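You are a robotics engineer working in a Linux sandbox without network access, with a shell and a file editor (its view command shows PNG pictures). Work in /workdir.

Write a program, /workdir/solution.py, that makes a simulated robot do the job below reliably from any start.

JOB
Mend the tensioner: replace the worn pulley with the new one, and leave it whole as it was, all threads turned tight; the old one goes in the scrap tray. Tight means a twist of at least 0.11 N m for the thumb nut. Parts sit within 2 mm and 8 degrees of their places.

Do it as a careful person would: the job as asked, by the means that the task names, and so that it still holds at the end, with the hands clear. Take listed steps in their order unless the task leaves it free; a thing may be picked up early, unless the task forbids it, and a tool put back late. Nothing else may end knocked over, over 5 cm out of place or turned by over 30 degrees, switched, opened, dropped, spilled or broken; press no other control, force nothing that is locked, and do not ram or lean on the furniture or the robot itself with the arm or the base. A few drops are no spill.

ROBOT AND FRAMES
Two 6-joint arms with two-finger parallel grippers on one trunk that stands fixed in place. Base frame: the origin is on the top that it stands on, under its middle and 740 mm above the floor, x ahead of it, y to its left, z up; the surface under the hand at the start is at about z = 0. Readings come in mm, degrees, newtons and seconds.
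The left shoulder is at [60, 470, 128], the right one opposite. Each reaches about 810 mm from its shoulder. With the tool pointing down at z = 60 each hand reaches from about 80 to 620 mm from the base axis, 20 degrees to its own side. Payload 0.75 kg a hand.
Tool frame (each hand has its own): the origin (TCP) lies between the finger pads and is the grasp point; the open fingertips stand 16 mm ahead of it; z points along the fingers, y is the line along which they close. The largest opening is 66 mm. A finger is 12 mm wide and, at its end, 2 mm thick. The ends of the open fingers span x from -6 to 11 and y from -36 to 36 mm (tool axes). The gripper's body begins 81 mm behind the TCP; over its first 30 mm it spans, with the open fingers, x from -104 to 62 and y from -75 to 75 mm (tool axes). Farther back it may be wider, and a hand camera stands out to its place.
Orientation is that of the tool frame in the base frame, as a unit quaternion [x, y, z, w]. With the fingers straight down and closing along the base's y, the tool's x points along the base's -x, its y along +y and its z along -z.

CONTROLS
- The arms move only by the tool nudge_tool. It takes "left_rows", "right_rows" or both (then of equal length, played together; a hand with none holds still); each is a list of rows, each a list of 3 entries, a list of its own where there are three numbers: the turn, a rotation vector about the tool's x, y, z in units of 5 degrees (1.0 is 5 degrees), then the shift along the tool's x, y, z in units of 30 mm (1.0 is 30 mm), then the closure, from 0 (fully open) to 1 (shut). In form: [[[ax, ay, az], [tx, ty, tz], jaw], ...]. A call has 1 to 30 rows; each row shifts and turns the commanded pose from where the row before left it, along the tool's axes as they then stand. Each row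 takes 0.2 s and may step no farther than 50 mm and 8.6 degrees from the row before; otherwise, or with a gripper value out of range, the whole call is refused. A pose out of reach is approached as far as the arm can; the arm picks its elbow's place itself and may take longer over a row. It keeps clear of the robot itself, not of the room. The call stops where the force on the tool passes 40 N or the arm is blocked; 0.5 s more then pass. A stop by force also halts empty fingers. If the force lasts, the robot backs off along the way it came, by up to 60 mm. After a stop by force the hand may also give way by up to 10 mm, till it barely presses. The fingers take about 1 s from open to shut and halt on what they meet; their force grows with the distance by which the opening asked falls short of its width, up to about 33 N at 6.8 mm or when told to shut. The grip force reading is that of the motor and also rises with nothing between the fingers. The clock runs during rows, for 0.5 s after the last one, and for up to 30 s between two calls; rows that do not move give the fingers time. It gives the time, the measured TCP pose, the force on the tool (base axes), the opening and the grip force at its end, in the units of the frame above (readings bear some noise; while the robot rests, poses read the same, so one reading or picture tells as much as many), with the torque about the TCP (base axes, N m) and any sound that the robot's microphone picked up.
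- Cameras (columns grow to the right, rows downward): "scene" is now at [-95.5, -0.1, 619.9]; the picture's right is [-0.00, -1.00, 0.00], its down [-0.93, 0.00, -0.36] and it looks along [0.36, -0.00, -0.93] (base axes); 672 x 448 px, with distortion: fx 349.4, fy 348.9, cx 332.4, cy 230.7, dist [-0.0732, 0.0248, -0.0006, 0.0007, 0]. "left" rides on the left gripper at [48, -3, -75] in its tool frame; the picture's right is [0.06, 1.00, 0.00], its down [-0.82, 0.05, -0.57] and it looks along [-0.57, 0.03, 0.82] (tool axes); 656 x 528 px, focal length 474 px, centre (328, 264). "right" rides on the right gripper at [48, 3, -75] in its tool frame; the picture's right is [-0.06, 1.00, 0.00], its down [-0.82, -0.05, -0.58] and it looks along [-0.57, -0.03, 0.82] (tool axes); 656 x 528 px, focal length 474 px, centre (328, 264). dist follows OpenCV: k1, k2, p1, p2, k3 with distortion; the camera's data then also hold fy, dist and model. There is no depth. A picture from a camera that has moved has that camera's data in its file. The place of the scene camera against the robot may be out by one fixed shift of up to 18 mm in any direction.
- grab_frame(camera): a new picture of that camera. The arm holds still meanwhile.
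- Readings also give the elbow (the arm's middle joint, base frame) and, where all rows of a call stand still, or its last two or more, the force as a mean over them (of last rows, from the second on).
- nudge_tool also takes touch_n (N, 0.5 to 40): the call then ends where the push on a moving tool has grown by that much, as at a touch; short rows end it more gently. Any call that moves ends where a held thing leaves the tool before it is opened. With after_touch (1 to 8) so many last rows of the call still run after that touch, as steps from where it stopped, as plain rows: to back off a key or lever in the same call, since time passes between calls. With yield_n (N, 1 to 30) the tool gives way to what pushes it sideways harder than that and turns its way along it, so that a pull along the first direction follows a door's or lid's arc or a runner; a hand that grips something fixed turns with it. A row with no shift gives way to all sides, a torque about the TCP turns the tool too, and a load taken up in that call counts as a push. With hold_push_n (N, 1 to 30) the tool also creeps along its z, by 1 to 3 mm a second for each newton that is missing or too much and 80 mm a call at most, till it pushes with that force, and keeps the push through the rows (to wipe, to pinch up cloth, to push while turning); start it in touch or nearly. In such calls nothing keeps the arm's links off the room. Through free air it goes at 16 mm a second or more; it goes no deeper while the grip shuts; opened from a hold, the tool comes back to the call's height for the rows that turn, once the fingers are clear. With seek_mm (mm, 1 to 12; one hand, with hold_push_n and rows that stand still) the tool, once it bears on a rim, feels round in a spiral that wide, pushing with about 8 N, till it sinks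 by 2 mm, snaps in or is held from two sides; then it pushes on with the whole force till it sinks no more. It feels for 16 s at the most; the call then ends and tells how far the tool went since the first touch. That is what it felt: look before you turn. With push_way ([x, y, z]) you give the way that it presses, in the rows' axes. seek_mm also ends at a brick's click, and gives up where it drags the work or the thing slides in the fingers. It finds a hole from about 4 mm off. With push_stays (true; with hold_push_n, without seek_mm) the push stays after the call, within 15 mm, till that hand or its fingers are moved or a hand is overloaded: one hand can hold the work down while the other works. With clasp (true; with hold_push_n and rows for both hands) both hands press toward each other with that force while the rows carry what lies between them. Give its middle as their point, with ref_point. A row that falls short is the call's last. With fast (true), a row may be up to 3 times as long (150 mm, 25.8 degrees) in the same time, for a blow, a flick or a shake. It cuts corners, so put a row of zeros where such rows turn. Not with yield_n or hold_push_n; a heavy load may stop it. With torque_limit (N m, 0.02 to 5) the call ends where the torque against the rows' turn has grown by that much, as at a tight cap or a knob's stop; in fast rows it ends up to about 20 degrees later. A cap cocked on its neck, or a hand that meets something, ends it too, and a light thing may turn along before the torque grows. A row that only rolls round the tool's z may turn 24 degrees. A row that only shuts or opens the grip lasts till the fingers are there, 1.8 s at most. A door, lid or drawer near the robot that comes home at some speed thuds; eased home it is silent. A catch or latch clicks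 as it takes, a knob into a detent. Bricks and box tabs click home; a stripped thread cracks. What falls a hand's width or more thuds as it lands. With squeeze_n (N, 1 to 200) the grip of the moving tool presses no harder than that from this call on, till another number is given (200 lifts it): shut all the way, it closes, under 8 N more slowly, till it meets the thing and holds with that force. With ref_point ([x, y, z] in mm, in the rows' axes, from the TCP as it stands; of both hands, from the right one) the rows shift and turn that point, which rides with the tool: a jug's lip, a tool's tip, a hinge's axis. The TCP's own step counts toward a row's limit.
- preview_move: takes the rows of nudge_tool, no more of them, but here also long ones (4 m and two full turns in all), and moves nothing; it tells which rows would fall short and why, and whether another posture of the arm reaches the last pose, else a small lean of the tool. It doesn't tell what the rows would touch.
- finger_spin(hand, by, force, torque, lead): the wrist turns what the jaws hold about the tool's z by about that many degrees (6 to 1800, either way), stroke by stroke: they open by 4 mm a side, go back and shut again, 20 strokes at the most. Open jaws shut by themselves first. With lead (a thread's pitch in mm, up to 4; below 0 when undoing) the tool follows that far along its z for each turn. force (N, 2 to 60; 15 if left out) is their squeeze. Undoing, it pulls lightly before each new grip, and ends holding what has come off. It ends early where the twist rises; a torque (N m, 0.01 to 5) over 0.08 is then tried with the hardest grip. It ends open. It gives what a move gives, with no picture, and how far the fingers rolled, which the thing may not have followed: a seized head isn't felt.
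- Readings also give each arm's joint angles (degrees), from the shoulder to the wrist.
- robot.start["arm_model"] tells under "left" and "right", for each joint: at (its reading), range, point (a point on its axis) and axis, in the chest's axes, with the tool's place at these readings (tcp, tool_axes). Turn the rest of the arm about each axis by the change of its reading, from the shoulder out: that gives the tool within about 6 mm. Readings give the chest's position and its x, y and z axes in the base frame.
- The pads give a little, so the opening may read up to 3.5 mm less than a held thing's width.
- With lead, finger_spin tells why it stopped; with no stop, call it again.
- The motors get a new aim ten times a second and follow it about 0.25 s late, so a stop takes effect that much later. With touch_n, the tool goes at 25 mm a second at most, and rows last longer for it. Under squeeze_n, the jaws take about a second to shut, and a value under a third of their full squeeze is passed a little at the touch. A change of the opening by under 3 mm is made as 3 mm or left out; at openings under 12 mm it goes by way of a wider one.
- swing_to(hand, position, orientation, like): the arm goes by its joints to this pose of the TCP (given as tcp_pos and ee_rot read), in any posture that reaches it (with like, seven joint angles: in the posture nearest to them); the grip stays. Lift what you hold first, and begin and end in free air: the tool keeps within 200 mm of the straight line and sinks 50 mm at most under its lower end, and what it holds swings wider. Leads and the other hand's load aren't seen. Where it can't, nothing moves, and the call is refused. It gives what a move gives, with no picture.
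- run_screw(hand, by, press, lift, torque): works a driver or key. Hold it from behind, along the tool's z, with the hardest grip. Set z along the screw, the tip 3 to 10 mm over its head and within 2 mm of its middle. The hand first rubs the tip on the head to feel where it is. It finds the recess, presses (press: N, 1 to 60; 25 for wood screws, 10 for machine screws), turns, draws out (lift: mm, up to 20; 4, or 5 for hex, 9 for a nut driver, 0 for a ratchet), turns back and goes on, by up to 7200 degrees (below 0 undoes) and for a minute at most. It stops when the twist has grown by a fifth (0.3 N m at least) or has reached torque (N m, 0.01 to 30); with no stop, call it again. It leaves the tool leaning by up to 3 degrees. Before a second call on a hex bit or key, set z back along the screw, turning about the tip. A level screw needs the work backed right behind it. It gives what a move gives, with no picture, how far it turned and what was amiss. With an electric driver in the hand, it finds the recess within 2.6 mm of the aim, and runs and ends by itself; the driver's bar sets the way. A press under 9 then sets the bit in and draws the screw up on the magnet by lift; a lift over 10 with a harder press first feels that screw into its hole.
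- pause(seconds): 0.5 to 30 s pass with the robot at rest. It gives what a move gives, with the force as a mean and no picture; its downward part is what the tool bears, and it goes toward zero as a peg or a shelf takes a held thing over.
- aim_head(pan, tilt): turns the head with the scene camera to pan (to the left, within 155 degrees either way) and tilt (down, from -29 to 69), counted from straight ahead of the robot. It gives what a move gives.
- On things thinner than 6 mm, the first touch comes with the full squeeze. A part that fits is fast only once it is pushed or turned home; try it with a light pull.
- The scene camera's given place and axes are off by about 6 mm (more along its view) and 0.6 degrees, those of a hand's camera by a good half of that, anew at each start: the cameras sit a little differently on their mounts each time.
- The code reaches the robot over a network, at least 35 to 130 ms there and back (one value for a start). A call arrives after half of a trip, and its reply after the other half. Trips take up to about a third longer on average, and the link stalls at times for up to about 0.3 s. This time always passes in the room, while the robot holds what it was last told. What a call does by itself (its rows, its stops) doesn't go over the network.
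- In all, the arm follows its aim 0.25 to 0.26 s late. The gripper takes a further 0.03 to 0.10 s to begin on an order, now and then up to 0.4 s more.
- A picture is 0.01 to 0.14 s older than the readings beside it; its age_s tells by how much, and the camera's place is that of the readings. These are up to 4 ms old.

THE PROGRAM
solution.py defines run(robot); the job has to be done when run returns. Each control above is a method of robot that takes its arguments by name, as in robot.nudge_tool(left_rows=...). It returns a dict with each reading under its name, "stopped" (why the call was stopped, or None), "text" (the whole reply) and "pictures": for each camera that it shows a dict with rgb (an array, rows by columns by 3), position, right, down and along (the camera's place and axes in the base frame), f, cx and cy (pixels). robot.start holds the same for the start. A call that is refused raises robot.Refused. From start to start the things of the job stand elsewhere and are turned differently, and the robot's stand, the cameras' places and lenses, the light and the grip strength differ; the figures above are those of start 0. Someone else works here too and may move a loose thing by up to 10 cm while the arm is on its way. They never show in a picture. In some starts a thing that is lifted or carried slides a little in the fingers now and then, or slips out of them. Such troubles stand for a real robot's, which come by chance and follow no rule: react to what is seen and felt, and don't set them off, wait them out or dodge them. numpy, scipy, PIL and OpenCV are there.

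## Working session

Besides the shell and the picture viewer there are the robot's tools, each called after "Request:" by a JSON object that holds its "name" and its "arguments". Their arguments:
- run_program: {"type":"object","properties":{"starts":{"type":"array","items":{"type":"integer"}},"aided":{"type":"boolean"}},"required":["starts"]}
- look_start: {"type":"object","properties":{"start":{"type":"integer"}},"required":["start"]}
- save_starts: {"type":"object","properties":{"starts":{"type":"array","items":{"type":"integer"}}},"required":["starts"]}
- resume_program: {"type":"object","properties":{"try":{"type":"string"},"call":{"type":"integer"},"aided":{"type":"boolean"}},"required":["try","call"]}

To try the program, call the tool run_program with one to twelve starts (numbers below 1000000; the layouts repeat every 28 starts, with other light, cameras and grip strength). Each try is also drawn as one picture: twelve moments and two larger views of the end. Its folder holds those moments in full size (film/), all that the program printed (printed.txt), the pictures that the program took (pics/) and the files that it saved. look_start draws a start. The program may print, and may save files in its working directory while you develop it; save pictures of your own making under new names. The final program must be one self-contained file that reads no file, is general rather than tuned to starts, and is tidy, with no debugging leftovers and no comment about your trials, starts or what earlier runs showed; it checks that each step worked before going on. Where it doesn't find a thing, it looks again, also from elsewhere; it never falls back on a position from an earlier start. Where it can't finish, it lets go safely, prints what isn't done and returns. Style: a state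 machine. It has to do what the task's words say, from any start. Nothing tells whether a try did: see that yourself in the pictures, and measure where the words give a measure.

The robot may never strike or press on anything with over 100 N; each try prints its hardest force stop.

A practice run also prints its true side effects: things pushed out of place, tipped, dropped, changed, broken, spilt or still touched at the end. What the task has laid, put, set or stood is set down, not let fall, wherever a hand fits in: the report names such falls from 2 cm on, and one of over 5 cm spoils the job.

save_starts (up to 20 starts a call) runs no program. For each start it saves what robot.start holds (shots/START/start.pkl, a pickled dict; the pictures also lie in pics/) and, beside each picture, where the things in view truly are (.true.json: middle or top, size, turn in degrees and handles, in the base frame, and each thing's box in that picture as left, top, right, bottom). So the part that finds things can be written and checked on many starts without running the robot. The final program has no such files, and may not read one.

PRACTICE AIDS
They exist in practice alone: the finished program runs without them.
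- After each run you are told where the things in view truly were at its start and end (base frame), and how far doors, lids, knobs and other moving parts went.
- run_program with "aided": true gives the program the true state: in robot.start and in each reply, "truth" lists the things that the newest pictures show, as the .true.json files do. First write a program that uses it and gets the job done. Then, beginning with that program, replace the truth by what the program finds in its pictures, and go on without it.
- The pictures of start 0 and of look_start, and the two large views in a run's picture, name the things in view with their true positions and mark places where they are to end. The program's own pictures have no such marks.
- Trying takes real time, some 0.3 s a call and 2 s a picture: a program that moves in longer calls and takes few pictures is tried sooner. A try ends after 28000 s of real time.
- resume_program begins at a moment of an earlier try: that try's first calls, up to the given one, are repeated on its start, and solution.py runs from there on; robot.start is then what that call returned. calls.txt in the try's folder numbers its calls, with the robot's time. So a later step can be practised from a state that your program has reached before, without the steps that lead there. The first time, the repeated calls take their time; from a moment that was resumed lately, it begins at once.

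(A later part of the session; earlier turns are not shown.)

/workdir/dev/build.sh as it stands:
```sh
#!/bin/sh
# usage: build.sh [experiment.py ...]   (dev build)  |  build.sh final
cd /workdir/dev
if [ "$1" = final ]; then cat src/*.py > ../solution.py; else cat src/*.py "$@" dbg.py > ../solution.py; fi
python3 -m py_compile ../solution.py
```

```bash
cd /workdir/dev; cat src/e_arm.py src/f_work.py
```

```text
# ------------------------------------------------------------------- arms

class Trouble(Exception):
    """A step did not work out."""


JOINTS = [0, 1, 3, 4, 5, 6]
TIP = shift(z=16)
LEAN_BACK = 28.0    # the upper arm leans back no farther, so that the elbow stays over the table
NEAREST = 225.0     # an upright hand can come that near to its shoulder
FARTHEST = 540.0    # and go that far from it
TRUNK = np.zeros(2)
BERTH = 150.0       # a passing hand keeps that far from the trunk


class Chain:
    """An arm's kinematics as its motors tell them, out to the middle of the fingertips."""

    def __init__(self, start, side):
        model = start["arm_model"][side]
        chest = pose(np.transpose(start["chest axes"]), start["chest position"])
        axes = np.array(model["axis"])[JOINTS] @ chest[:3, :3].T
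        self.axes = axes / np.linalg.norm(axes, axis=1, keepdims=True)
        self.points = apply(chest, model["point"])[JOINTS]
        self.zero = np.array(model["at"])[JOINTS]
        self.limits = np.array(model["range"], float)[JOINTS].T + [[5, 5, 14, 5, 5, 20], [-20] * 6]
        self.limits[0, 1] = -LEAN_BACK
        self.tip = chest @ pose(turn(turn_of(np.transpose(model["tool_axes"]))), model["tcp"]) @ TIP

    def linearised(self, joints):
        """The tip's pose, and its twist for each degree of each joint."""
        frame, axes, points = np.eye(4), [], []
        for axis, point, angle in zip(self.axes, self.points, joints - self.zero):
            axes.append(frame[:3, :3] @ axis)
            points.append(apply(frame, point))
            rotation = turn(axis * angle)
            frame = frame @ pose(rotation, point - rotation @ point)
        frame = frame @ self.tip
        return frame, np.c_[np.radians(np.cross(axes, frame[:3, 3] - points)), axes].T

    def forward(self, joints):
        return self.linearised(joints)[0]

    def tool(self, joints):
        return self.forward(joints) @ inverse(TIP)

    def solve(self, target, joints):
        for _ in range(60):
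            frame, slopes = self.linearised(joints)
            step = np.linalg.lstsq(slopes, twist_between(frame, target), rcond=None)[0]
            joints = joints + step * min(1, 20 / (abs(step).max() + 1e-9))
            if abs(step).max() < 0.01:
                return joints
        raise Trouble("a pose is out of reach")


class Calibration:
    """Kalman filter over what lies between an arm's readings and its fingertips' true pose.

    Its state: six joint offsets, the base's shift, the hand's twist, and the
    slide and turn on the table of the thing that the hand camera measures against.
    """

    SPREAD = np.array([1.2, 0.7, 0.7, 3.5, 2, 2, 12, 12, 3, 0.7, 0.7, 1, 0.3, 0.3, 0.3, 2, 2, 0.7])

    def __init__(self, chain):
        self.chain = chain
        self.state = np.zeros(18)
        self.covariance = np.diag(self.SPREAD ** 2)

    def forward(self, joints, state=None):
        state = self.state if state is None else state
        return shift(*state[6:9]) @ self.chain.forward(joints + state[:6]) @ nudged(np.eye(4), state[9:15])

    def solve(self, target, joints):
        target = shift(*-self.state[6:9]) @ target @ inverse(nudged(np.eye(4), self.state[9:15]))
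        return self.chain.solve(target, joints + self.state[:6]) - self.state[:6]

    def doubt_anchor(self, slide, yaw):
        self.covariance[15:, 15:] += np.diag([slide, slide, yaw]) ** 2

    def update(self, joints, measured, spread, anchor):
        """Takes in a hand pose measured against the anchor; returns the anchor's corrected pose."""
        def moved(state):
            return nudged(anchor, np.r_[state[15:17], 0, 0, 0, state[17]])

        def miss(state):
            return twist_between(self.forward(joints, state), moved(state) @ inverse(anchor) @ measured)

        noise = np.diag(spread ** 2 + np.repeat([0.3, 0.12], 3) ** 2)
        state = self.state
        for _ in range(2):
            here = miss(state)
            slopes = np.transpose([(here - miss(state + step)) / 0.01 for step in 0.01 * np.eye(18)])
            gain = self.covariance @ slopes.T @ np.linalg.inv(slopes @ self.covariance @ slopes.T + noise)
            state = self.state + gain @ (here + slopes @ (state - self.state))
        self.covariance = self.covariance - gain @ slopes @ self.covariance + np.diag((0.01 * self.SPREAD) ** 2)
        self.state = np.r_[state[:15], 0, 0, 0]
        return moved(state)


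class Slack:
    """How far each soft joint rests from its aim: by sag, by friction against its last motion, and by drift."""

    FRICTION = np.array([0.15, 0.4, 0.23, 0.15, 0.18, 0.18])
    SCATTER = np.array([0.1, 0.16, 0.2, 0.13, 0.19, 0.2])

    def __init__(self):
        self.drift = np.zeros(6)

    def aim(self, joints, ways=0):
        """The aim that stops joints there if they come that way, or leaves them at rest."""
        upper, fore = np.sin(np.radians([joints[1], joints[1] + joints[2]]))
        sag = np.array([0, upper + 0.96 * fore, 0.31 * fore, 0, 0.06, 0])
        return joints + self.drift - sag + (self.FRICTION + 0.53 * abs(sag)) * ways

    def learn(self, aim, joints, ways):
        self.drift += 0.25 * abs(ways) * np.clip(aim - self.aim(joints, ways), -0.7, 0.7)


class Arm:
    """One arm.  Its frame is the fingertips' true pose, as well as that is known."""

    WIDEST = 66.0

    def __init__(self, robot, side):
        self.robot, self.side = robot, side
        self.chain = Chain(robot.start, side)
        self.calibration, self.slack = Calibration(self.chain), Slack()
        self.held = self.grip = self.aim = None
        self.jaw = 0.0
        self.resting = self.calibrated = self.sure = False
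        self.read(robot.start)
        camera = robot.start["pictures"][side]
        axes = turn(turn_of(np.c_[camera["right"], camera["down"], camera["along"]]))
        self.mount = inverse(self.frame) @ pose(axes, camera["position"])

    def read(self, reply):
        reading = {key[len(self.side) + 1:]: value for key, value in reply.items() if key.startswith(self.side)}
        tip = pose(Rotation.from_quat(reading["ee_rot"]).as_matrix(), reading["tcp_pos"]) @ TIP
        self.joints = self.chain.solve(tip, np.array(reading["joint angles"])[JOINTS])
        self.opening, self.force = reading["opening"], np.array(reading["force"])
        self.torque = -float(tip[:3, 2] @ reading["moment"])
        self.place(self.calibration.forward(self.joints))

    def place(self, frame):
        self.frame = frame
        if self.held:
            self.held.frame = frame @ self.grip

    def call(self, control, **arguments):
        try:
            reply = getattr(self.robot, control)(**arguments)
        except self.robot.Refused as refusal:
            raise Trouble(f"{control} was refused: {refusal}") from refusal
        if self.side + "_tcp_pos" in reply:
            self.read(reply)
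        return reply

    def view(self, masked=True):
        picture = self.call("grab_frame", camera=self.side)["pictures"][self.side]
        return View(picture, self.frame, self.mount, self.opening if masked else None)

    @property
    def shoulder(self):
        return self.chain.points[1] + self.calibration.state[6:9]

    def bearing_to(self, place):
        return bearing(place[:2] - self.shoulder[:2])

    def distance_to(self, place):
        return length(place[:2] - self.shoulder[:2])

    def within_reach(self, place):
        return spaced(place, self.shoulder, NEAREST, FARTHEST)

    def relax(self):
        """Sets the aim anew to where the arm is: stops move it, and rows let it drift."""
        self.slack = Slack()
        self.aim = self.slack.aim(self.joints)
        target = self.chain.tool(self.aim)
        try:
            self.call("swing_to", hand=self.side, position=target[:3, 3].tolist(),
                      orientation=Rotation.from_matrix(target[:3, :3]).as_quat().tolist(),
                      like=np.insert(self.aim, 2, 0).tolist())
        except Trouble:
            self.aim = self.joints

    def rows(self, aims, split=True):
        rows, last = [], self.chain.tool(self.aim)
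        for aim in aims:
            twist = twist_between(last, self.chain.tool(aim))
            count = 1 + split * int(max(length(twist[:3]) / 48, length(twist[3:]) / 8.4))
            for _ in range(count):
                step = inverse(last) @ nudged(last, twist / count)
                rows.append([(turn_of(step[:3, :3]) / 5).tolist(), (step[:3, 3] / 30).tolist(), self.jaw])
                last = last @ step
        return rows

    def send(self, aims, **options):
        rows, self.aim = self.rows(aims), aims[-1]
        for first in range(0, len(rows), 30):
            stopped = self.call("nudge_tool", **{self.side + "_rows": rows[first:first + 30]}, **options)["stopped"]
            if stopped:
                self.relax()
                raise Trouble(f"the {self.side} arm stopped: {stopped}")

    def reaches(self, *targets):
        """Whether the arm can go through these poses, clear of the robot and of its joints' ends."""
        try:
            postures = [self.posture(target) for target in targets[-2:]]
            if np.any(postures < self.chain.limits[0]) or np.any(postures > self.chain.limits[1]):
                return False
            path = self.route(targets, 40)
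        except Trouble:
            return False
        rows = self.rows(path[:0:-1 - len(path) // 16][::-1], split=False)
        return "fall short" not in self.call("preview_move", **{self.side + "_rows": rows})["text"]

    def posture(self, target):
        waist, roll = np.sign(self.chain.axes[[0, 5], 2]) * [self.bearing_to(target[:3, 3]), self.roll(target)]
        return self.calibration.solve(target, np.array([waist, 10, 90, 0, 80, roll]))

    def roll(self, frame):
        return wrap(bearing(frame[:, 1]) - 90 - self.bearing_to(frame[:3, 3]))

    def route(self, targets, pace):
        """Joint angles along straight lines through the poses, bent round the shoulder and the trunk."""
        last, path = self.frame, [self.joints]
        remainder = self.calibration.solve(last, self.joints) - self.joints
        for target in targets:
            twist = twist_between(last, target)
            if length(twist) < 0.5 and target is not targets[-1]:
                continue
            roll = self.roll(target) - self.roll(last) + self.bearing_to(target[:, 3]) - self.bearing_to(last[:, 3])
            lean = turn_of(last[:3, :3].T @ turn([0, 0, -roll]) @ target[:3, :3])
            count = 2 + int(1.5 * max(length(twist[:3]) / pace, np.hypot(roll, length(lean)) / 8))
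            for part in np.arange(1, count + 1) / count:
                part = part * part * (3 - 2 * part)
                place = last[:3, 3] + part * twist[:3]
                for centre, radius in ((self.shoulder[:2], NEAREST), (TRUNK, BERTH)):
                    before, after = (min(radius, length(end[:2, 3] - centre)) for end in (last, target))
                    place = spaced(place, centre, before + part * (after - before))
                rotation = turn([0, 0, part * roll]) @ last[:3, :3] @ turn(part * lean)
                path.append(self.calibration.solve(pose(rotation, place), path[-1]) - remainder)
            last = target
        return path

    def move(self, *targets, pace=22.0, free=True):
        """Goes through the poses at up to pace mm a row.

        Each joint's aim leads by its friction.  A free move also tells how great that is.
        """
        path = self.route(targets, pace)
        ways, turning, aims = np.zeros(6), self.joints, []
        for joints in path[1:]:
            going = (abs(joints - turning) > 0.06) | ((joints - turning) * ways > 0)
            ways, turning = np.where(going, np.sign(joints - turning), ways), np.where(going, joints, turning)
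            aims.append(self.slack.aim(joints, ways))
        self.resting = False
        self.send(aims + aims[-1:])
        if free:
            if abs(self.joints - path[-1]).max() > 3:
                self.relax()
                raise Trouble(f"the {self.side} arm fell short")
            lately = (path[-1] - path[max(0, len(path) - 6)]) * ways > 0.25
            self.slack.learn(self.aim, self.joints, ways * lately)

    @property
    def slopes(self):
        return self.chain.linearised(self.joints + self.calibration.state[:6])[1]

    def trim(self, twist, weights):
        """Makes a small twist with as few joints as pay, since each joint that moves adds scatter."""
        slopes, wanted = weights @ self.slopes, weights @ twist
        best = (np.inf, None)
        for choice in range(1, 64):
            used = (choice >> np.arange(6) & 1).astype(bool)
            step = np.zeros(6)
            step[used] = np.linalg.lstsq(slopes[:, used], wanted, rcond=None)[0]
            cost = ((slopes @ step - wanted) ** 2).sum() + 0.4 * ((slopes * Slack.SCATTER * used) ** 2).sum()
            if cost < best[0]:
                best = (cost, step)
        ways = np.sign(best[1])
        self.send([self.slack.aim(self.joints + best[1], ways)] * 2)
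        self.slack.learn(self.aim, self.joints, ways)

    def align(self, target, tolerance, drop=0.0, tries=12):
        """Trims until the hand is within the tolerance (three shifts, three turns); tells whether it had to.

        With a drop, it stays that far above the target, on the arc that touch_down takes.
        """
        arc = self.slopes[:, 1] / self.slopes[2, 1]
        weights = np.eye(6)
        weights[:2, 2] = -arc[:2] * bool(drop)
        weights /= np.array(tolerance)[:, None]
        point = self.grip if self.held else np.eye(4)
        for attempt in range(tries + 1):
            twist = twist_between(self.frame @ point, target @ point) + drop * arc
            if length(weights @ twist) < (1 + 0.06 * attempt if attempt < tries else 4):
                return attempt > 0
            if length(twist[:3]) > 9 or abs(self.aim - Slack().aim(self.joints))[:5].max() > 2.1:
                break
            self.trim(twist, weights)
        raise Trouble(f"the {self.side} hand does not get into place")

    def touch_down(self, depth, gap=2.0):
        """Lowers the hand by its soft shoulder alone; tells whether it came to rest within depth."""
        goal, height, ways = self.joints, self.frame[2, 3], np.eye(6)[1]
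        step = -gap / self.slopes[2, 1]
        while self.frame[2, 3] > height - depth:
            goal, step = goal + (step + 0.22) * ways, 0
            self.send([self.slack.aim(goal, ways)] * 2)
            if goal[1] - self.joints[1] > 0.5:
                return True
        return False

    def set_jaws(self, width, force=200):
        """Opens or shuts the jaws, with no joint pushing either way."""
        neutral = self.slack.aim(self.joints)
        if abs(neutral - self.aim).max() > 0.35:
            self.send([0.75 * neutral + 0.25 * self.aim])
        self.widen(width)
        self.call("nudge_tool", **{self.side + "_rows": [[[0, 0, 0], [0, 0, 0], self.jaw]] * 2}, squeeze_n=force)
< truncated lines 325-387 >
...e part board", BOARD), Body("scrap tray", TRAY)
        self.worn = Part("worn pulley", WORN_PULLEY, -STUD_X, 41)
        self.spare = Part("new pulley", PULLEY, -STUD_X, 41, mounted=False)
        self.cover = Part("bearing cover", COVER, -STUD_X, 49)
        self.plate = Part("side plate", PLATE, 0, 53)
        self.nuts = [Part("first thumb nut", NUT, -STUD_X, 57), Part("second thumb nut", NUT, STUD_X, 57)]
        self.parts = [Part("good pulley", PULLEY, STUD_X, 41), self.worn, self.spare, self.plate, *self.nuts,
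                      self.cover, Part("other bearing cover", COVER, STUD_X, 49)]
        self.scene = self.room = self.overhang = None

    def seat(self, part, rise=None):
        return self.base.frame @ part.seat @ upright((0, 0, part.rise if rise is None else rise), part.yaw)

    def assembly(self):
        """The tensioner and what is mounted on it."""
        mounted = [part for part in self.parts if part.mounted]
        for part in mounted:
            part.frame = self.seat(part)
        return [self.base, *mounted]

    def others(self, body):
        self.assembly()
        return [other for other in (self.base, self.board, self.tray, *self.parts) if other is not body]

    # ---- scene camera

    def overview(self, pan=0, tilt_down=68):
        for arm in self.arms:
            self.rest(arm)
        self.left.call("aim_head", pan=pan, tilt=tilt_down)
        self.left.call("pause", seconds=0.5)
        return Overview(self.left.call("grab_frame", camera="scene")["pictures"]["scene"])

    def map_table(self):
        """Finds the tensioner, the board and the tray, the bare table and the tall things around it."""
        bodies = (self.base, self.board, self.tray)
        for head in ((0, 68), (25, 62), (-25, 62), (0, 55)):
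            scene = self.overview(*head)
            frames = (scene.tensioner(self.base.frame), scene.board(), scene.tray())
            if all(frame is not None for frame in frames):
                break
        for body, frame in zip(bodies, frames):
            if frame is not None and (body.frame is None or length((frame - body.frame)[:2, 3]) > 8):
                body.frame = frame
            if body.frame is None:
                raise Missing(body)
        self.chart(scene)

    def chart(self, scene):
        self.scene = scene
        self.room = scene.depth_in(np.pad(1 - scene.taken()[1:-1, 1:-1], 1))
        self.overhang = scene.depth_in(scene.bulky((self.base, self.board, self.tray)))

    # ---- hand cameras

    def find_fingers(self, arm):
        """Corrects the hand camera's place by the fingers' outline."""
        view = arm.view(masked=False)
        view.frame = np.eye(4)
        fingers = Body("fingers", finger_shape(arm.opening), np.eye(4))
        view.frame = inverse(view.search([fingers], 12, lifts=np.arange(-12, 13, 1.5), step=1))
        view.fit([fingers], {view: [3, 3, 3, 0.3, 0.3, 0.3]})
        if view.support(fingers)[0] > 0.6:
            arm.mount = view.camera
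            return True
        return False

    def calibrate(self, arm):
        """Learns the arm's errors from several views of the tensioner."""
        for turned in (-40, 80, None):
            if self.find_fingers(arm):
                break
            if turned is None:
                raise Trouble(f"the {arm.side} camera does not show the fingers clearly")
            arm.move(arm.frame @ upright((0, 0, 0), turned))
        ahead = arm.bearing_to(self.base.place)
        for turned, height, doubt in ((0, 140, 40), (50, 115, 12), (-50, 115, 12), (0, 100, 12)):
            middle = arm.within_reach(self.base.place)
            target = downward(middle + [0, 0, height] - 15 * heading(ahead + turned), ahead + turned)
            if not turned or arm.reaches(target):
                arm.move(target, pace=35)
                self.sight(arm, doubt, steady=True)
        arm.calibrated = True

    def view_from(self, arm):
        """A new picture.  It also shows how a held part lies between the fingers."""
        view, part = arm.view(), arm.held
        if not part:
            return view
        if arm.opening < 0.7 * part.shape.width:
            raise Trouble(f"the {part.name} slipped out of the fingers")
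        view.frame, fits = np.eye(4), []
        spread = [2, 1, 1.5, 1.5, 4, 3 if part.shape.period else 0]
        for pitch in (None, 0, -15, 15, -30, 30):
            part.frame = nudged(arm.grip, np.eye(6)[4] * (pitch or 0))
            if pitch is not None:
                part.frame = view.search([part], 8, lifts=(-4, 0, 4), step=1) @ part.frame
            view.fit([part], {part: spread})
            fits.append((view.support(part)[0], part.frame))
            if fits[-1][0] > 0.72:
                break
        share, grip = max(fits, key=lambda fit: fit[0])
        if share > 0.45:
            arm.grip = grip
        arm.sure = share > 0.45
        view.frame = arm.frame
        arm.place(arm.frame)
        return view

    def sight(self, arm, doubt=3, steady=False):
        """Measures the hand against the tensioner, which is sought within doubt and then farther."""
        view, bodies = self.view_from(arm), self.assembly()
        held = [arm.held] if arm.held else []
        for reach in (reach for reach in (3, 12, 40) if reach >= doubt):
            view.frame = arm.frame
            self.assembly()
            if reach > 12:
                view.frame = inverse(view.search(bodies[:3], reach, (-6, 0, 6), (-12, 0, 12), 4, held)) @ view.frame
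            if reach > 3:
                view.frame = inverse(view.search(bodies, 9, (-3, 0, 3), (-5, 0, 5), 1.5, held)) @ view.frame
            loose = {part: [0.2, 0.2, 0.5 if part.shape is NUT else 0.15, 0.2, 0.2, 4 if part.shape.period else 0]
                     for part in bodies[1:]}
            loose[view] = np.repeat([reach / 2, reach / 5], 3)
            spread = view.fit(bodies, loose, held, (12, 8, 5, 3, 2.5) if reach > 3 else (7, 4, 2.5))[view]
            shares, counts = np.transpose([view.support(body, bodies + held) for body in bodies])
            if shares @ counts > max(0.65 * counts.sum(), 40) and (shares[0] > 0.68 or counts[0] < 30):
                break
        else:
            raise Missing(self.base)
        for part, share, count in list(zip(bodies, shares, counts))[1:]:
            if part.shape.period == 60 and share < 0.55 and count > 60:
                part.frame = view.search([part], 0, range(-30, 30, 2), others=bodies + held) @ part.frame
            part.yaw = bearing((inverse(self.base.frame) @ part.frame)[:, 0])
        surprise = twist_between(arm.frame, view.frame)
        if not steady:
            arm.calibration.doubt_anchor(length(surprise[:2]) ** 2, 2 * surprise[5] ** 2)
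        relative = inverse(self.base.frame) @ view.frame
        self.base.frame = arm.calibration.update(arm.joints, view.frame, spread, self.base.frame)
        view.frame = self.base.frame @ relative
        arm.place(view.frame)
        self.assembly()
        return view

    def gauge(self, view, part, span):
        """Measures how high a part stands on its stud, within span of what is known; False if it is not there."""
        others, probe = self.others(part), Body(part.name, part.shape, self.seat(part))
        lifts = [lift for lift in np.arange(-span, span + 0.1, 0.5) if part.rise + lift > -1]
        yaws = range(-30, 30, 4) if part.shape.period == 60 else (0,)
        probe.frame = view.search([probe], 0, yaws, lifts, 0.5, others) @ probe.frame
        view.fit([probe], {probe: [0.15, 0.15, 1, 0.5, 0.5, 3 if part.shape.period else 0]}, others, (4, 2.5))
        found = inverse(self.base.frame @ part.seat) @ probe.frame
        if view.support(probe, others)[0] < 0.47 or length(found[:2, 3]) > 1.5 or found[2, 3] < -1.8:
            return False
        part.frame, part.rise, part.yaw = probe.frame, found[2, 3], bearing(found[:, 0])
        return True

    def mask_twins(self, view, part):
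        """Blanks out what could be taken for the part."""
        for other in (Body("post", NUT, self.base.frame @ shift(70, 16, 37)), *self.others(part)):
            if other.shape.width == part.shape.width:
                view.mask_body(other)

    def locate(self, view, body, reaches=(4, 20, 50)):
        """Measures a thing that lies about where it was last seen."""
        start, period, leaning = body.frame, body.shape.period, tilt(body.frame) > 8
        others = [other for other in self.others(body) if other is not self.board]
        for reach in reaches[:1] if leaning else reaches:
            body.frame, play = start, 0.3
            if reach > 5 or leaning:
                self.mask_twins(view, body)
                play = 2
            yaws = np.arange(-period / 2, period / 2 + 1, 5) if (reach > 5 or period < 90) and not leaning else (0,)
            body.frame = view.search([body], reach, yaws, (0,), min(1 + reach / 15, 3), others) @ start
            view.fit([body], {body: [3, 3, play, 2 * play, 2 * play, 4 if period else 0]}, others, (10, 7, 4, 2.5))
            share, count = view.support(body, others)
            if share > (0.55 if leaning else 0.72) and count > 15 + 0.1 * len(body.shape.points):
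                return
        body.frame = start
        raise Missing(body)

    def detect(self, view, second, part, spot):
        """Seeks a part around the spot in two views at once, whatever it lies on and however it leans."""
        period, start, hand, fits = part.shape.period, part.frame, second.frame, []
        yaws = range(0, 30 if period == 60 else period or 1, 6)
        leans = [(0.3, 0, 0), (8, 0, 0), *((8, 25, way) for way in range(0, 360, 45))]
        self.mask_twins(view, part)
        self.mask_twins(second, part)
        for level in (5, 20, 35, 50, 65):
            part.frame = shift(*spot[:2], level)
            flat = view.search([part], 75, yaws, (-5, 0, 5), 3, also=[second]) @ part.frame
            for (play, lean, way), yaw in product(leans, range(0, 60, 10) if period == 60 else [0]):
                part.frame = nudged(flat @ upright((0, 0, 0), yaw), np.r_[0, 0, 0, lean * heading(way)])
                loose = {part: [4, 4, 5, play, play, 4 if period else 0], second: [0.7, 0.7, 0.3, 0, 0, 0.2]}
                view.fit([part], loose, (), (12, 8, 5, 4, 2.5), [second])
                shares, counts = np.transpose([view.support(part), second.support(part)])
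                doubt = play / 100 + tilt(part.frame) / 1000
                fits.append((shares.mean() * (counts.min() > 0.3 * len(part.shape.points)) - doubt, part.frame))
                second.frame = hand
        share, frame = max(fits, key=lambda fit: fit[0])
        part.frame = frame if share > 0.57 else start
        return share > 0.57

    # ---- room for the hands

    def rest(self, arm):
        if not arm.resting:
            lifted = shift(z=max(0, 130 - arm.frame[2, 3])) @ arm.frame
            arm.move(lifted, downward((290, 430 * np.sign(arm.shoulder[1]), 205), 0), pace=40)
            arm.resting = True

    def travel(self, arm, target):
        arm.move(*self.way(arm, target), pace=32)

    def way(self, arm, target):
        """Up, across and down."""
        return self.above(arm.frame), self.above(target), target

    @staticmethod
    def above(frame):
        return shift(z=max(0, CARRY - frame[2, 3])) @ frame

    def crowding(self, hand, part):
        """How badly the hand, open around the part, would get in the way of other things."""
        gap = min(part.shape.width + 14, Arm.WIDEST) / 2
        fingers = apply(hand, [(x - back * (x < 0) * 0.36, side * (gap + wide * (1.5 + 0.46 * back)), -back)
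                               for x in (-1.5, 9) for side in (-1, 1) for wide in (0, 1) for back in range(1, 50, 5)])
        total = max(-1 - fingers[:, 2].min(), 0)
        for body in self.others(part):
            local = apply(inverse(body.frame), fingers)
            for distance, _, top in body.shape.prisms:
                depth = np.maximum(np.minimum(3 - distance(local), top - local[:, 2]), 0).max()
                total += depth + 8 * max(depth - 3, 0)
        outline = apply(hand, [(x, side * y, -97) for x, y in ((-112, 26), (-70, 26), (-25, 78), (25, 78), (65, 10))
                               for side in (-1, 1)])
        total += 0.03 * max(-disc(95, -20)(outline).min(), 0) + max(35 - outline[:, 2].min(), 0)
        return total + 0.3 * np.maximum(self.overhang(outline) - 0.6 * (outline[:, 2] - 90), 0).max()

    def best_hand(self, arm, part, hands, costs=0):
        """Index of the pose, among those offered, that has room and is the least awkward."""
        crowded = np.array([self.crowding(hand, part) for hand in hands])
        for index in np.argsort(crowded + [abs(arm.roll(hand)) / 60 for hand in hands] + costs)[:30]:
            if crowded[index] < 25 and arm.reaches(*self.way(arm, hands[index])):
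                return index
        raise Trouble(f"the {arm.side} hand finds no room for the {part.name}")

    def free_places(self, arm, part):
        """Level poses for the held part on bare table, and what each costs."""
        spots = self.scene.grid[::7, ::7].reshape(-1, 2)
        reach = disc(0, *arm.shoulder[:2])(spots)
        spots = spots[(reach > NEAREST) & (reach < FARTHEST - 20) & (disc(BERTH)(spots) > 0) & (spots[:, 0] < 300)]
        places = np.array([upright((*spot, 0), arm.bearing_to(spot) + roll)
                           for spot in spots for roll in range(-90, 91, 45)])
        ends = np.array([places[:, :3, 3] + side * max(part.shape.reach - 12, 0) * places[:, :3, 0]
                         for side in (-1, 0, 1)])
        room = self.room(ends)
        for other in self.others(part):
            room = np.minimum(room, other.shape.footprint(apply(inverse(other.frame), ends)))
        room = room.min(0) - part.shape.width / 2
        costs = disc(0, *self.seat(part)[:2, 3])(ends[1]) / 80 + np.maximum(38 - room, 0) / 6
        costs += np.maximum(-disc(NEAREST + 70, *arm.shoulder[:2])(ends[1]), 0) / 70
        costs += np.maximum(40 - ends[1, :, 0], 0) / 30
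        for nut in self.nuts:
            if part.shape is NUT and nut is not part and not nut.mounted:
                costs += np.minimum(abs(disc(BRIDGE, *nut.place[:2])(ends[1])) / 3, 4)
        best = [k for k in np.argsort(costs) if room[k] > 15][:400]
        turned = upright((0, 0, 0), 90 - bearing(inverse(arm.grip)[:, 1]))
        return places[best] @ turned, costs[best]

    def bridges(self):
        """The poses of the side plate across the two nuts on the table, where it can be gripped deeply."""
        first, second = (nut.place for nut in self.nuts)
        if abs(length(second - first) - BRIDGE) > 11 or max(first[2], second[2]) > 4:
            return []
        return [upright((*(first + second)[:2] / 2, NUT.height), bearing(second - first) + yaw) for yaw in (0, 180)]
```

```bash
cd /workdir/dev; ./build.sh; timeout 550 python3 mock.py 9 0.02 2>&1 | tail -8
```

```text
[1079s c1079] TIGHTEN: the fingers slid off the first thumb nut
[1122s c1122] TIGHTEN: the fingers slid off the first thumb nut
[1413s c1413] TIGHTEN: the first thumb nut does not get tight
[1523s c1523] TIGHTEN: the fingers slid off the first thumb nut
[1566s c1566] TIGHTEN: the fingers slid off the first thumb nut
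[1571s c1571] Not done: mount the first thumb nut, mount the second thumb nut
[1571s c1571] END
calls 1571 left to do [('first thumb nut', 'MOUNT'), ('second thumb nut', 'MOUNT')]
```

```bash
cd /workdir/dev; cat src/g_job.py
```

```text
# ---------------------------------------------------------------- the job

THREAD = 6.0        # a thumb nut is free after this many turns, of 1 mm each
STROKE = 310.0      # the wrist's roll for one grip of a nut
TIGHT = 0.11        # N m that make a nut tight; twice that is aimed for
SEATED = 1.7        # a part counts as home within this height
PAD = 3.7           # the middle of a fingertip lies that far beside the wrist's axis
SQUEEZE = 18.0      # N
PATIENCE = 8        # troubles that are put up with for any one part


class State(Enum):
    SURVEY = auto()
    CHOOSE = auto()
    UNSCREW = auto()
    TAKE_OFF = auto()
    SET_ASIDE = auto()
    SCRAP = auto()
    PICK_UP = auto()
    MOUNT = auto()
    SCREW_DOWN = auto()
    TIGHTEN = auto()
    INSPECT = auto()
    RECOVER = auto()
    SEARCH = auto()
    GIVE_UP = auto()
    DONE = auto()


class Job(Workbench):
    """The state machine: each state is the method of its name and returns the next state."""

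    def __init__(self, robot):
        super().__init__(robot)
        self.arm, self.part, self.missing = self.left, None, None
        self.troubles = Counter()

    def run(self, state=State.SURVEY):
        while state is not State.DONE:
            try:
                state = getattr(self, state.name.lower())()
            except Exception as trouble:    # a fit that breaks down is met like any other trouble
                print(f"{state.name}: {trouble}")
                if isinstance(trouble, Missing):
                    self.missing = trouble.body
                self.troubles[self.part] += 1
                state = State.RECOVER if self.troubles[self.part] <= PATIENCE else State.GIVE_UP

    def open_tasks(self):
        """What is left to do, in order: each part with the state that brings it to its place."""
        self.assembly()
        stack = [self.cover, self.plate, *self.nuts]
        tasks = [(part, State.SET_ASIDE) for part in stack[::-1]
                 if self.worn.mounted and (part is self.arm.held or part.place[2] > 18)]
        if not self.scrapped():
            tasks.append((self.worn, State.SCRAP))
        for part in (self.spare, *stack):
            seated = part.tight if part.shape is NUT else part.rise < SEATED
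            if self.worn.mounted or not (part.mounted and seated):
                tasks.append((part, State.MOUNT))
        return tasks

    def scrapped(self):
        worn = self.worn
        inside = slab(50, 35)(apply(inverse(self.tray.frame), worn.place)) < 0 and tilt(worn.frame) < 15
        return inside and not (worn.mounted or worn.dropped or worn is self.arm.held)

    def farthest(self, arm):
        """The longest reach that the part in hand asks of that arm."""
        goal = self.tray.frame if self.part is self.worn else self.seat(self.part)
        return max(arm.distance_to(self.part.place), arm.distance_to(goal[:3, 3]))

    def handiest(self):
        """The arm for the part in hand.  The working arm carries on while that is no great stretch."""
        favour = 100 if self.farthest(self.arm) < FARTHEST - 10 else 25
        return min(self.arms, key=lambda arm: self.farthest(arm) - favour * (arm is self.arm))

    def engage(self, arm):
        """Makes this the working arm, with the other one out of its way."""
        self.rest(self.right if arm is self.left else self.left)
        self.arm = arm
        arm.relax()
        if not arm.calibrated:
            self.calibrate(arm)

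    # ---- states

    def survey(self):
        for arm in self.arms:
            arm.relax()
        self.map_table()
        self.spare.frame = self.board.frame @ shift(z=17)
        return State.CHOOSE

    def choose(self):
        tasks = self.open_tasks()
        if not tasks:
            return State.INSPECT
        self.part, goal = tasks[0]
        if self.arm.held:
            return State.SET_ASIDE if abs(self.arm.grip[0, 3] - PAD) > 12 else goal
        self.engage(self.handiest())
        if not self.part.mounted:
            return State.PICK_UP
        if self.part.shape is NUT and goal is State.MOUNT:
            return State.SCREW_DOWN
        return State.UNSCREW if self.part.threaded else State.TAKE_OFF

    def unscrew(self):
        arm, nut = self.arm, self.part
        self.come_to_nut(-STROKE / 2)
        idle = 0
        while idle < 3:
            before = nut.rise
            self.grip_nut(SQUEEZE if before > 0.5 and not idle else 200)
            arm.spin(-STROKE)
            nut.tight = False
            nut.rise = min(before + STROKE / 360, THREAD)
            last = before > THREAD - 0.4
            self.release_nut(0 if last else -STROKE / 2)
            if last and nut.rise > THREAD - 0.6:
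                nut.threaded = False
                return State.TAKE_OFF
            if last:
                break
            idle = idle + 1 if nut.rise < before + 0.3 else 0
        nut.threaded = nut.rise < THREAD - 1.5
        raise Trouble(f"the {nut.name} does not rise")

    def take_off(self):
        arm, part = self.arm, self.part
        self.grasp(lambda: self.gauge_part(self.sight(arm)))
        start = part.rise
        arm.move(shift(z=7) @ arm.frame, pace=5, free=False)
        if self.height_over_seat() < start + 1.5 and arm.force[2] > -11:
            arm.move(shift(z=7) @ arm.frame, pace=5, free=False)
        self.sight(arm)
        if self.height_over_seat() < start + 1.5:
            self.let_go(mounted=True)
            part.threaded = part.shape is NUT
            raise Trouble(f"the {part.name} does not come off")
        arm.move(self.hand_at_seat(STUD_TOP + 10 - part.seat[2, 3]), pace=7, free=False)
        if part.place[2] < STUD_TOP + 2:
            raise Trouble(f"the {part.name} sticks on its stud")
        return State.CHOOSE

    def set_aside(self):
        arm, part = self.arm, self.part
        places, costs = self.free_places(arm, part)
        if part is self.plate and self.troubles[part] < 2:
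            bridges = self.bridges()
            places, costs = [*bridges, *places], [-1] * len(bridges) + list(costs)
        place = places[self.best_hand(arm, part, [place @ inverse(arm.grip) for place in places], costs)]
        self.travel(arm, shift(z=22) @ place @ inverse(arm.grip))
        self.view_from(arm)
        self.set_down(place)
        return State.CHOOSE

    def scrap(self):
        arm, part, tray = self.arm, self.part, self.tray
        turned = bearing(inverse(arm.grip)[:, 1])
        yaws = range(0, 360, 15)
        places = [upright((0, 0, 4), yaw - turned) for yaw in yaws]
        place = places[self.best_hand(arm, part, [tray.frame @ place @ inverse(arm.grip) for place in places],
                                      [2.5 * heading(yaw)[1] ** 2 for yaw in yaws])]
        self.travel(arm, self.above(tray.frame @ place @ inverse(arm.grip)))
        self.locate(self.view_from(arm), tray)
        arm.move(shift(z=36) @ tray.frame @ place @ inverse(arm.grip))
        self.locate(self.view_from(arm), tray)
        self.set_down(tray.frame @ place, (tray.frame @ place)[2, 3], -1.5)
        return State.CHOOSE

    def pick_up(self):
        arm, part = self.arm, self.part
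        self.grasp(lambda: self.locate(arm.view(), part))
        arm.move(shift(z=14) @ arm.frame, pace=7, free=False)
        self.view_from(arm)
        return State.CHOOSE

    def mount(self):
        arm, part = self.arm, self.part
        top, bottom = STUD_TOP - part.seat[2, 3], THREAD if part.shape is NUT else 0
        yaws, part.yaw = range(0, 360, part.shape.period or 15), 0
        hands = [self.seat(part, bottom) @ upright((0, 0, 0), yaw) @ inverse(arm.grip) for yaw in yaws]
        part.yaw = yaws[self.best_hand(arm, part, hands)]
        self.travel(arm, self.hand_at_seat(top + 16))
        for attempt in range(7):
            self.sight(arm)
            if not arm.sure or tilt(self.hand_at_seat(top)) > 20 + abs(self.pitch()):
                self.troubles[part] += 1
                return State.SET_ASIDE if self.troubles[part] <= PATIENCE else State.GIVE_UP
            arm.move(self.hand_at_seat(top + 5), pace=6)
            aside = shift(*0.6 * (attempt > 2) * heading(90 * attempt))
            for miss in (0.45, 0.55, 0.65):
                self.sight(arm)
                tolerance = [miss, miss, 2.5, 2, 2, 0.8 if part is self.plate else 5]
                if not arm.align(aside @ self.hand_at_seat(top), tolerance, drop=3.5):
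                    break
            gap = self.height_over_seat() - top
            arm.touch_down(gap + 2.4, gap)
            self.sight(arm)
            if arm.sure and self.on_stud():
                break
            arm.move(shift(z=10) @ arm.frame, pace=5, free=False)
        else:
            raise Trouble(f"the {part.name} does not go over its stud")
        for push in (0, 2, 3.5) if part is self.plate else (0,):
            if self.height_over_seat() > bottom + 0.9:
                inward = heading(bearing((self.seat(part) - part.frame)[:, 3]))
                arm.move(shift(*push * inward) @ self.hand_at_seat(bottom + 0.5 - push), pace=5, free=False)
                arm.touch_down(5, 1)
                self.sight(arm)
        self.let_go(mounted=True)
        if part.shape is not NUT:
            arm.move(self.above(arm.frame), pace=14)
        self.gauge_part(self.sight(arm), top)
        if part.rise > bottom + SEATED:
            raise Trouble(f"the {part.name} stands {part.rise - bottom:.1f} mm too high")
        return State.CHOOSE

    def screw_down(self):
        arm, nut = self.arm, self.part
        self.come_to_nut(STROKE / 2)
        idle = 0
        while nut.rise > 1.1:
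            before = nut.rise
            angle = min(STROKE, (before - 0.8) * 360)
            self.grip_nut(10)
            if before > THREAD - 0.6:
                arm.touch_down(2)
            arm.spin(angle, torque_limit=2 * TIGHT)
            nut.rise, stiff = before - angle / 360, arm.torque > TIGHT
            self.release_nut(STROKE / 2)
            nut.threaded = nut.rise < THREAD - 0.6
            if stiff and nut.rise < SEATED + 0.5:
                break
            idle = idle + 1 if nut.rise > before - 0.2 else 0
            if idle > 3:
                raise Trouble(f"the {nut.name} does not run down")
        return State.TIGHTEN

    def tighten(self):
        arm, nut = self.arm, self.part
        last = 0
        for _ in range(8):
            snug = last > TIGHT
            self.grip_nut(200, ahead=2 * snug)
            twist = arm.wring(2 * TIGHT, 100) if snug else arm.wring(TIGHT, STROKE)
            self.release_nut(STROKE / 2)
            nut.tight = nut.rise < SEATED and (twist > 2 * TIGHT or min(twist, last) > 1.4 * TIGHT)
            if nut.tight:
                print(f"The {nut.name} is tight at {twist:.2f} N m.")
                return State.CHOOSE
            last = twist
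        raise Trouble(f"the {nut.name} does not get tight")

    def inspect(self):
        """Makes sure that the worn pulley still lies in the tray, and takes the hands away."""
        self.part = self.worn
        self.engage(self.handiest())
        self.arm.widen(Arm.WIDEST)
        self.hover_over(self.worn.place)
        view = self.arm.view()
        self.locate(view, self.tray)
        self.locate(view, self.worn)
        if self.open_tasks():
            return State.CHOOSE
        for arm in self.arms:
            self.rest(arm)
        print("The tensioner is mended.")
        return State.DONE

    def recover(self):
        """Brings the hand into free air, and finds out whether it still holds its part."""
        arm = self.arm
        arm.relax()
        if arm.held and arm.opening < 0.7 * arm.held.shape.width:
            arm.held, self.missing = None, arm.held
            self.missing.dropped = True
        if arm.held and self.on_stud():
            self.let_go(mounted=True)
        if not arm.held and arm.jaw == 1:
            arm.set_jaws(arm.opening + 14)
        arm.move(self.above(arm.frame), pace=14)
        if self.troubles[self.part] % 3 == 2:
            self.rest(arm)
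        if self.scene is None:
            return State.SURVEY
        return State.SEARCH if self.missing else State.CHOOSE

    def search(self):
        if self.missing in self.parts:
            self.part = self.missing
            self.part.mounted = False
            if not any(self.spot_part(spot) for spot in self.likely_spots()):
                self.troubles[self.part] += 2
                raise Missing(self.part)
        else:
            self.map_table()
        self.missing = None
        return State.CHOOSE

    def give_up(self):
        """Puts down what is held, takes the hands away and tells what is left to do."""
        for step in (self.recover, lambda: self.arm.held and self.set_aside(), self.lay_down,
                     lambda: self.rest(self.left), lambda: self.rest(self.right)):
            try:
                step()
            except Exception as trouble:
                print(f"GIVE_UP: {trouble}")
        if self.scene is None:
            print("Not done: the whole job.")
        else:
            left = [f"{goal.name.lower()} the {part.name}"
                    for part, goal in self.open_tasks() if goal is not State.SET_ASIDE]
            print("Not done:", ", ".join(left) or "the last check")
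        return State.DONE

    # ---- steps that the states share

    def hand_at_seat(self, rise):
        return self.seat(self.part, rise) @ inverse(self.arm.grip)

    def height_over_seat(self):
        return self.part.place[2] - self.part.seat[2, 3]

    def on_stud(self):
        part = self.part
        found = inverse(self.seat(part)) @ part.frame
        askew = part is self.plate and abs(wrap(bearing(found[:, 0]), 180)) > 3
        return part.place[2] < STUD_TOP - 1.7 and tilt(found) < 10 and length(found[:2, 3]) < 1.8 and not askew

    def likely_spots(self):
        """Where to look for a lost part: where it last was, then wherever the scene camera shows something."""
        last = self.part.place
        yield last
        self.map_table()
        strays = [spot for spot in self.scene.strays(self.others(self.part)) if self.overhang(spot[None]) < 45]
        spots = [*strays, self.board.place, self.tray.place, *apply(self.base.frame, [(-50, 0, 0), (50, 0, 0)])]
        yield from sorted(spots, key=lambda spot: length(spot[:2] - last[:2]))[:7]

    def spot_part(self, spot):
        """Looks at the spot from several sides; tells whether two views show the part."""
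        self.engage(min(self.arms, key=lambda arm: arm.distance_to(spot) - 60 * (arm is self.arm)))
        arm, part, views = self.arm, self.part, []
        arm.widen(Arm.WIDEST)
        by_stud = length(spot[:2] - self.seat(part)[:2, 3]) < 30
        for turned in (0, 70, -70, -130, 130):
            yaw = arm.bearing_to(spot) + turned
            hand = downward(arm.within_reach(np.r_[spot[:2], 125] - 40 * heading(yaw)), yaw)
            if len(views) == 3 or self.crowding(hand, part) > 2 or not arm.reaches(*self.way(arm, hand)):
                continue
            self.travel(arm, hand)
            try:
                view = self.sight(arm) if by_stud else arm.view()
            except Missing:
                view, by_stud = arm.view(), False
            for other in views:
                span = STUD_TOP - part.seat[2, 3]
                mounted = by_stud and self.gauge(other, part, span) and self.gauge(view, part, 1)
                if mounted or self.detect(view, other, part, spot):
                    part.mounted = mounted or self.on_stud()
                    part.rise = max(self.height_over_seat(), 0) * part.mounted
                    return True
            views.append(view)
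        return False

    def gauge_part(self, view, span=2):
        if not self.gauge(view, self.part, span):
            raise Missing(self.part)

    def pitch(self):
        """How far the hand has to lean for a very long or very short reach with this part."""
        excess = max(self.farthest(self.arm) - FARTHEST, 0) or min(self.arm.distance_to(self.part.place) - NEAREST, 0)
        return np.degrees(np.arcsin(np.clip(excess / 216, -0.4, 0.55)))

    def grips(self):
        """The hand poses, in the part's axes, in which it can be held."""
        part = self.part
        step = {0: 15, 60: 30, 180: 180}[part.shape.period]
        height, ahead, alongs = (3.5, 2.0, [0]) if part.shape is NUT else (1.0, PAD, [0])
        if part is self.plate and part.dropped:
            alongs = [0, -18, 18, -32, 32]
        elif part is self.plate and part.place[2] > 9:
            height = -2.0
        lean = pose(turn([0, -self.pitch(), 0])) @ shift(x=-ahead)
        return [downward((along, 0, height), yaw) @ lean for along in alongs for yaw in range(0, 360, step)]

    def grasp(self, look):
        """Takes hold of the part, looking at it anew at each stage of the way down."""
        arm, part = self.arm, self.part
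        arm.widen(part.shape.width + 16)
        if not part.mounted:
            self.hover_over(part.place)
            look()
        for _ in range(4):
            grips = self.grips()
            grip = grips[self.best_hand(arm, part, [part.frame @ grip for grip in grips],
                                        [length(grip[:2, 3]) / 6 for grip in grips])]
            hover = max(STUD_TOP + 10 - part.place[2] if part.mounted else 0, 20)
            planned = part.frame
            if length((arm.frame - planned)[:2, 3]) < 40 and not part.mounted:
                arm.move(shift(z=hover) @ part.frame @ grip)
            else:
                self.travel(arm, shift(z=hover) @ part.frame @ grip)
            look()
            if length(twist_between(planned, part.frame)) < 4:
                break
        arm.align(shift(z=hover) @ part.frame @ grip, [2, 2, 8, 3, 3, 6])
        arm.move(shift(z=2) @ part.frame @ grip, pace=8)
        look()
        if part.shape is NUT or part.shape is COVER and part.mounted:
            arm.align(part.frame @ grip, [1.3, 1.3, 1.5 if part.shape is NUT else 0.6, 1.5, 1.5, 5])
        else:
            arm.align(part.frame @ grip, [1.2, 1.2, 3, 1.5, 1.5, 2.5], drop=2)
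            gap = (arm.frame - part.frame @ grip)[2, 3] + 1
            arm.touch_down(gap + 1, gap)
        arm.set_jaws(0)
        if not -3.5 < arm.opening - part.shape.width < 1.5:
            arm.set_jaws(part.shape.width + 16)
            raise Trouble(f"the fingers missed the {part.name}")
        part.mounted = False
        arm.held, arm.grip = part, inverse(arm.frame) @ part.frame
        arm.grip[1, 3] = 0

    def hover_over(self, place):
        arm = self.arm
        ahead = arm.bearing_to(place)
        hands = [downward((*place[:2], max(CARRY - 15, place[2] + 50)), ahead + turned)
                 @ pose(turn([0, -self.pitch(), 0])) @ shift(x=15) for turned in range(-150, 151, 30)]
        self.travel(arm, hands[self.best_hand(arm, self.part, hands)])

    def let_go(self, mounted=False):
        arm, part = self.arm, self.part
        arm.held = None
        part.mounted, part.rise = mounted, max(self.height_over_seat(), 0) if mounted else 0
        arm.set_jaws(min(part.shape.width + 16, 63))

    def set_down(self, place, floor=0.0, press=8.0):
        """Lowers the hand until it rests, by at most press beyond the place; lets go and looks at the part."""
        arm, part = self.arm, self.part
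        hand = place @ inverse(arm.grip)
        proud = max(floor - apply(hand, [(-1.5, 0, 0), (9, 0, 0)])[:, 2].min(), 0)
        arm.move(shift(z=proud + 3.5) @ hand, pace=8, free=False)
        arm.touch_down((arm.frame - hand)[2, 3] - proud + press, 1)
        if abs((arm.frame - hand)[2, 3] - proud) > 7:
            raise Trouble(f"the {part.name} does not come to rest")
        self.let_go()
        part.frame = upright((*part.place[:2], place[2, 3]), bearing(part.frame[:, 0]))
        part.dropped = False
        arm.move(shift(z=40) @ arm.frame, pace=16)
        self.locate(arm.view(), part)

    def lay_down(self):
        """Lowers a part that is still held onto whatever is under it."""
        if self.arm.held:
            self.arm.touch_down(self.arm.frame[2, 3])
            self.let_go()

    def hand_on_nut(self, roll, lift=0):
        place = self.seat(self.part)[:3, 3]
        return downward(place + [0, 0, 4.5 + lift], self.arm.bearing_to(place) + roll)

    def come_to_nut(self, roll):
        arm = self.arm
        arm.widen(38)
        if length((arm.frame - self.hand_on_nut(roll))[:3, 3]) > 4 or tilt(arm.frame) > 4:
            for _ in range(4):
                self.travel(arm, self.hand_on_nut(roll, 22))
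                self.gauge_part(self.sight(arm), THREAD)
                if length((arm.frame - self.hand_on_nut(roll))[:2, 3]) < 4:
                    break
            arm.move(self.hand_on_nut(roll), pace=8, free=False)
        else:
            arm.spin(arm.roll(arm.frame) - roll)
        self.gauge_part(self.sight(arm))

    def grip_nut(self, force, ahead=0):
        """Grips the nut on the wrist's axis, or ahead of it, where the pads hold better."""
        arm = self.arm
        arm.align(self.hand_on_nut(arm.roll(arm.frame), -ahead / 2) @ shift(x=-ahead), [1, 1, 2, 1.5, 1.5, 10])
        arm.set_jaws(0, force)
        if abs(arm.opening - 20.5) > 2:
            arm.set_jaws(38)
            raise Trouble(f"the fingers missed the {self.part.name}")

    def release_nut(self, roll):
        """Opens, rolls back for the next stroke and measures the nut's height."""
        arm = self.arm
        if arm.opening < 17:
            raise Trouble(f"the fingers slid off the {self.part.name}")
        arm.set_jaws(34)
        arm.spin(arm.roll(arm.frame) - roll)
        self.gauge_part(self.sight(arm))


def run(robot):
    Job(robot).run()
```

```bash
cd /workdir/dev; sed -n 322,360p src/e_arm.py; sed -n 1,36p src/f_work.py
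```

```text
            self.send([0.75 * neutral + 0.25 * self.aim])
        self.widen(width)
        self.call("nudge_tool", **{self.side + "_rows": [[[0, 0, 0], [0, 0, 0], self.jaw]] * 2}, squeeze_n=force)

    def widen(self, width):
        """Sets the opening that the jaws take on during the next move."""
        self.jaw = 1 - min(width / self.WIDEST, 1)

    def spin(self, angle, step=22.0, **options):
        """Rolls the wrist alone, clockwise as seen from the hand; returns why it stopped, if it did."""
        count = int(np.ceil(abs(angle) / step))
        rows = [[[0, 0, part / 5], [0, 0, 0], self.jaw] for part in [angle / count] * count + [0]]
        self.aim = self.aim + np.eye(6)[5] * angle * np.sign(self.chain.axes[5] @ self.chain.tip[:3, 2])
        stopped = self.call("nudge_tool", **{self.side + "_rows": rows}, **options)["stopped"]
        if stopped:
            self.relax()
        return stopped

    def wring(self, torque, span):
        """Rolls on by small steps until the wrist bears that torque; returns the most that it bore at rest."""
        most = 0.0
        while span > 0 and most < torque:
            step = 4 if max(self.torque, most) > 0.5 * torque else 10
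            self.spin(step, step / 2)
            span -= step
            if self.torque > max(0.8 * torque, most):
                readings = []
                for _ in range(4):
                    self.call("pause", seconds=0.5)
                    readings.append(self.torque)
                most = max(most, np.mean(readings))
        return most


# -------------------------------------------------------- the work in view

CARRY = 88.0        # height of the fingertips on the way across the table
BRIDGE = 64.0       # the nuts are stood that far apart, so that the side plate can lie across them


class Missing(Trouble):
    """A thing is not where it was expected."""

    def __init__(self, body):
        super().__init__(f"the {body.name} is not in sight")
        self.body = body


class Part(Body):
    """A part of the tensioner.  While mounted it stands at its seat, turned by yaw and raised by rise."""

    def __init__(self, name, shape, x, z, mounted=True):
        super().__init__(name, shape)
        self.seat, self.mounted = shift(x, 0, z), mounted
        self.yaw = self.rise = 0.0
        self.threaded = self.tight = shape is NUT
        self.dropped = False


class Workbench:
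    """What is known of the things on the table, and how the cameras keep it true."""

    def __init__(self, robot):
        self.left, self.right = self.arms = Arm(robot, "left"), Arm(robot, "right")
        self.base = Body("tensioner", TENSIONER)
        self.board, self.tray = Body("spare part board", BOARD), Body("scrap tray", TRAY)
        self.worn = Part("worn pulley", WORN_PULLEY, -STUD_X, 41)
        self.spare = Part("new pulley", PULLEY, -STUD_X, 41, mounted=False)
        self.cover = Part("bearing cover", COVER, -STUD_X, 49)
        self.plate = Part("side plate", PLATE, 0, 53)
```

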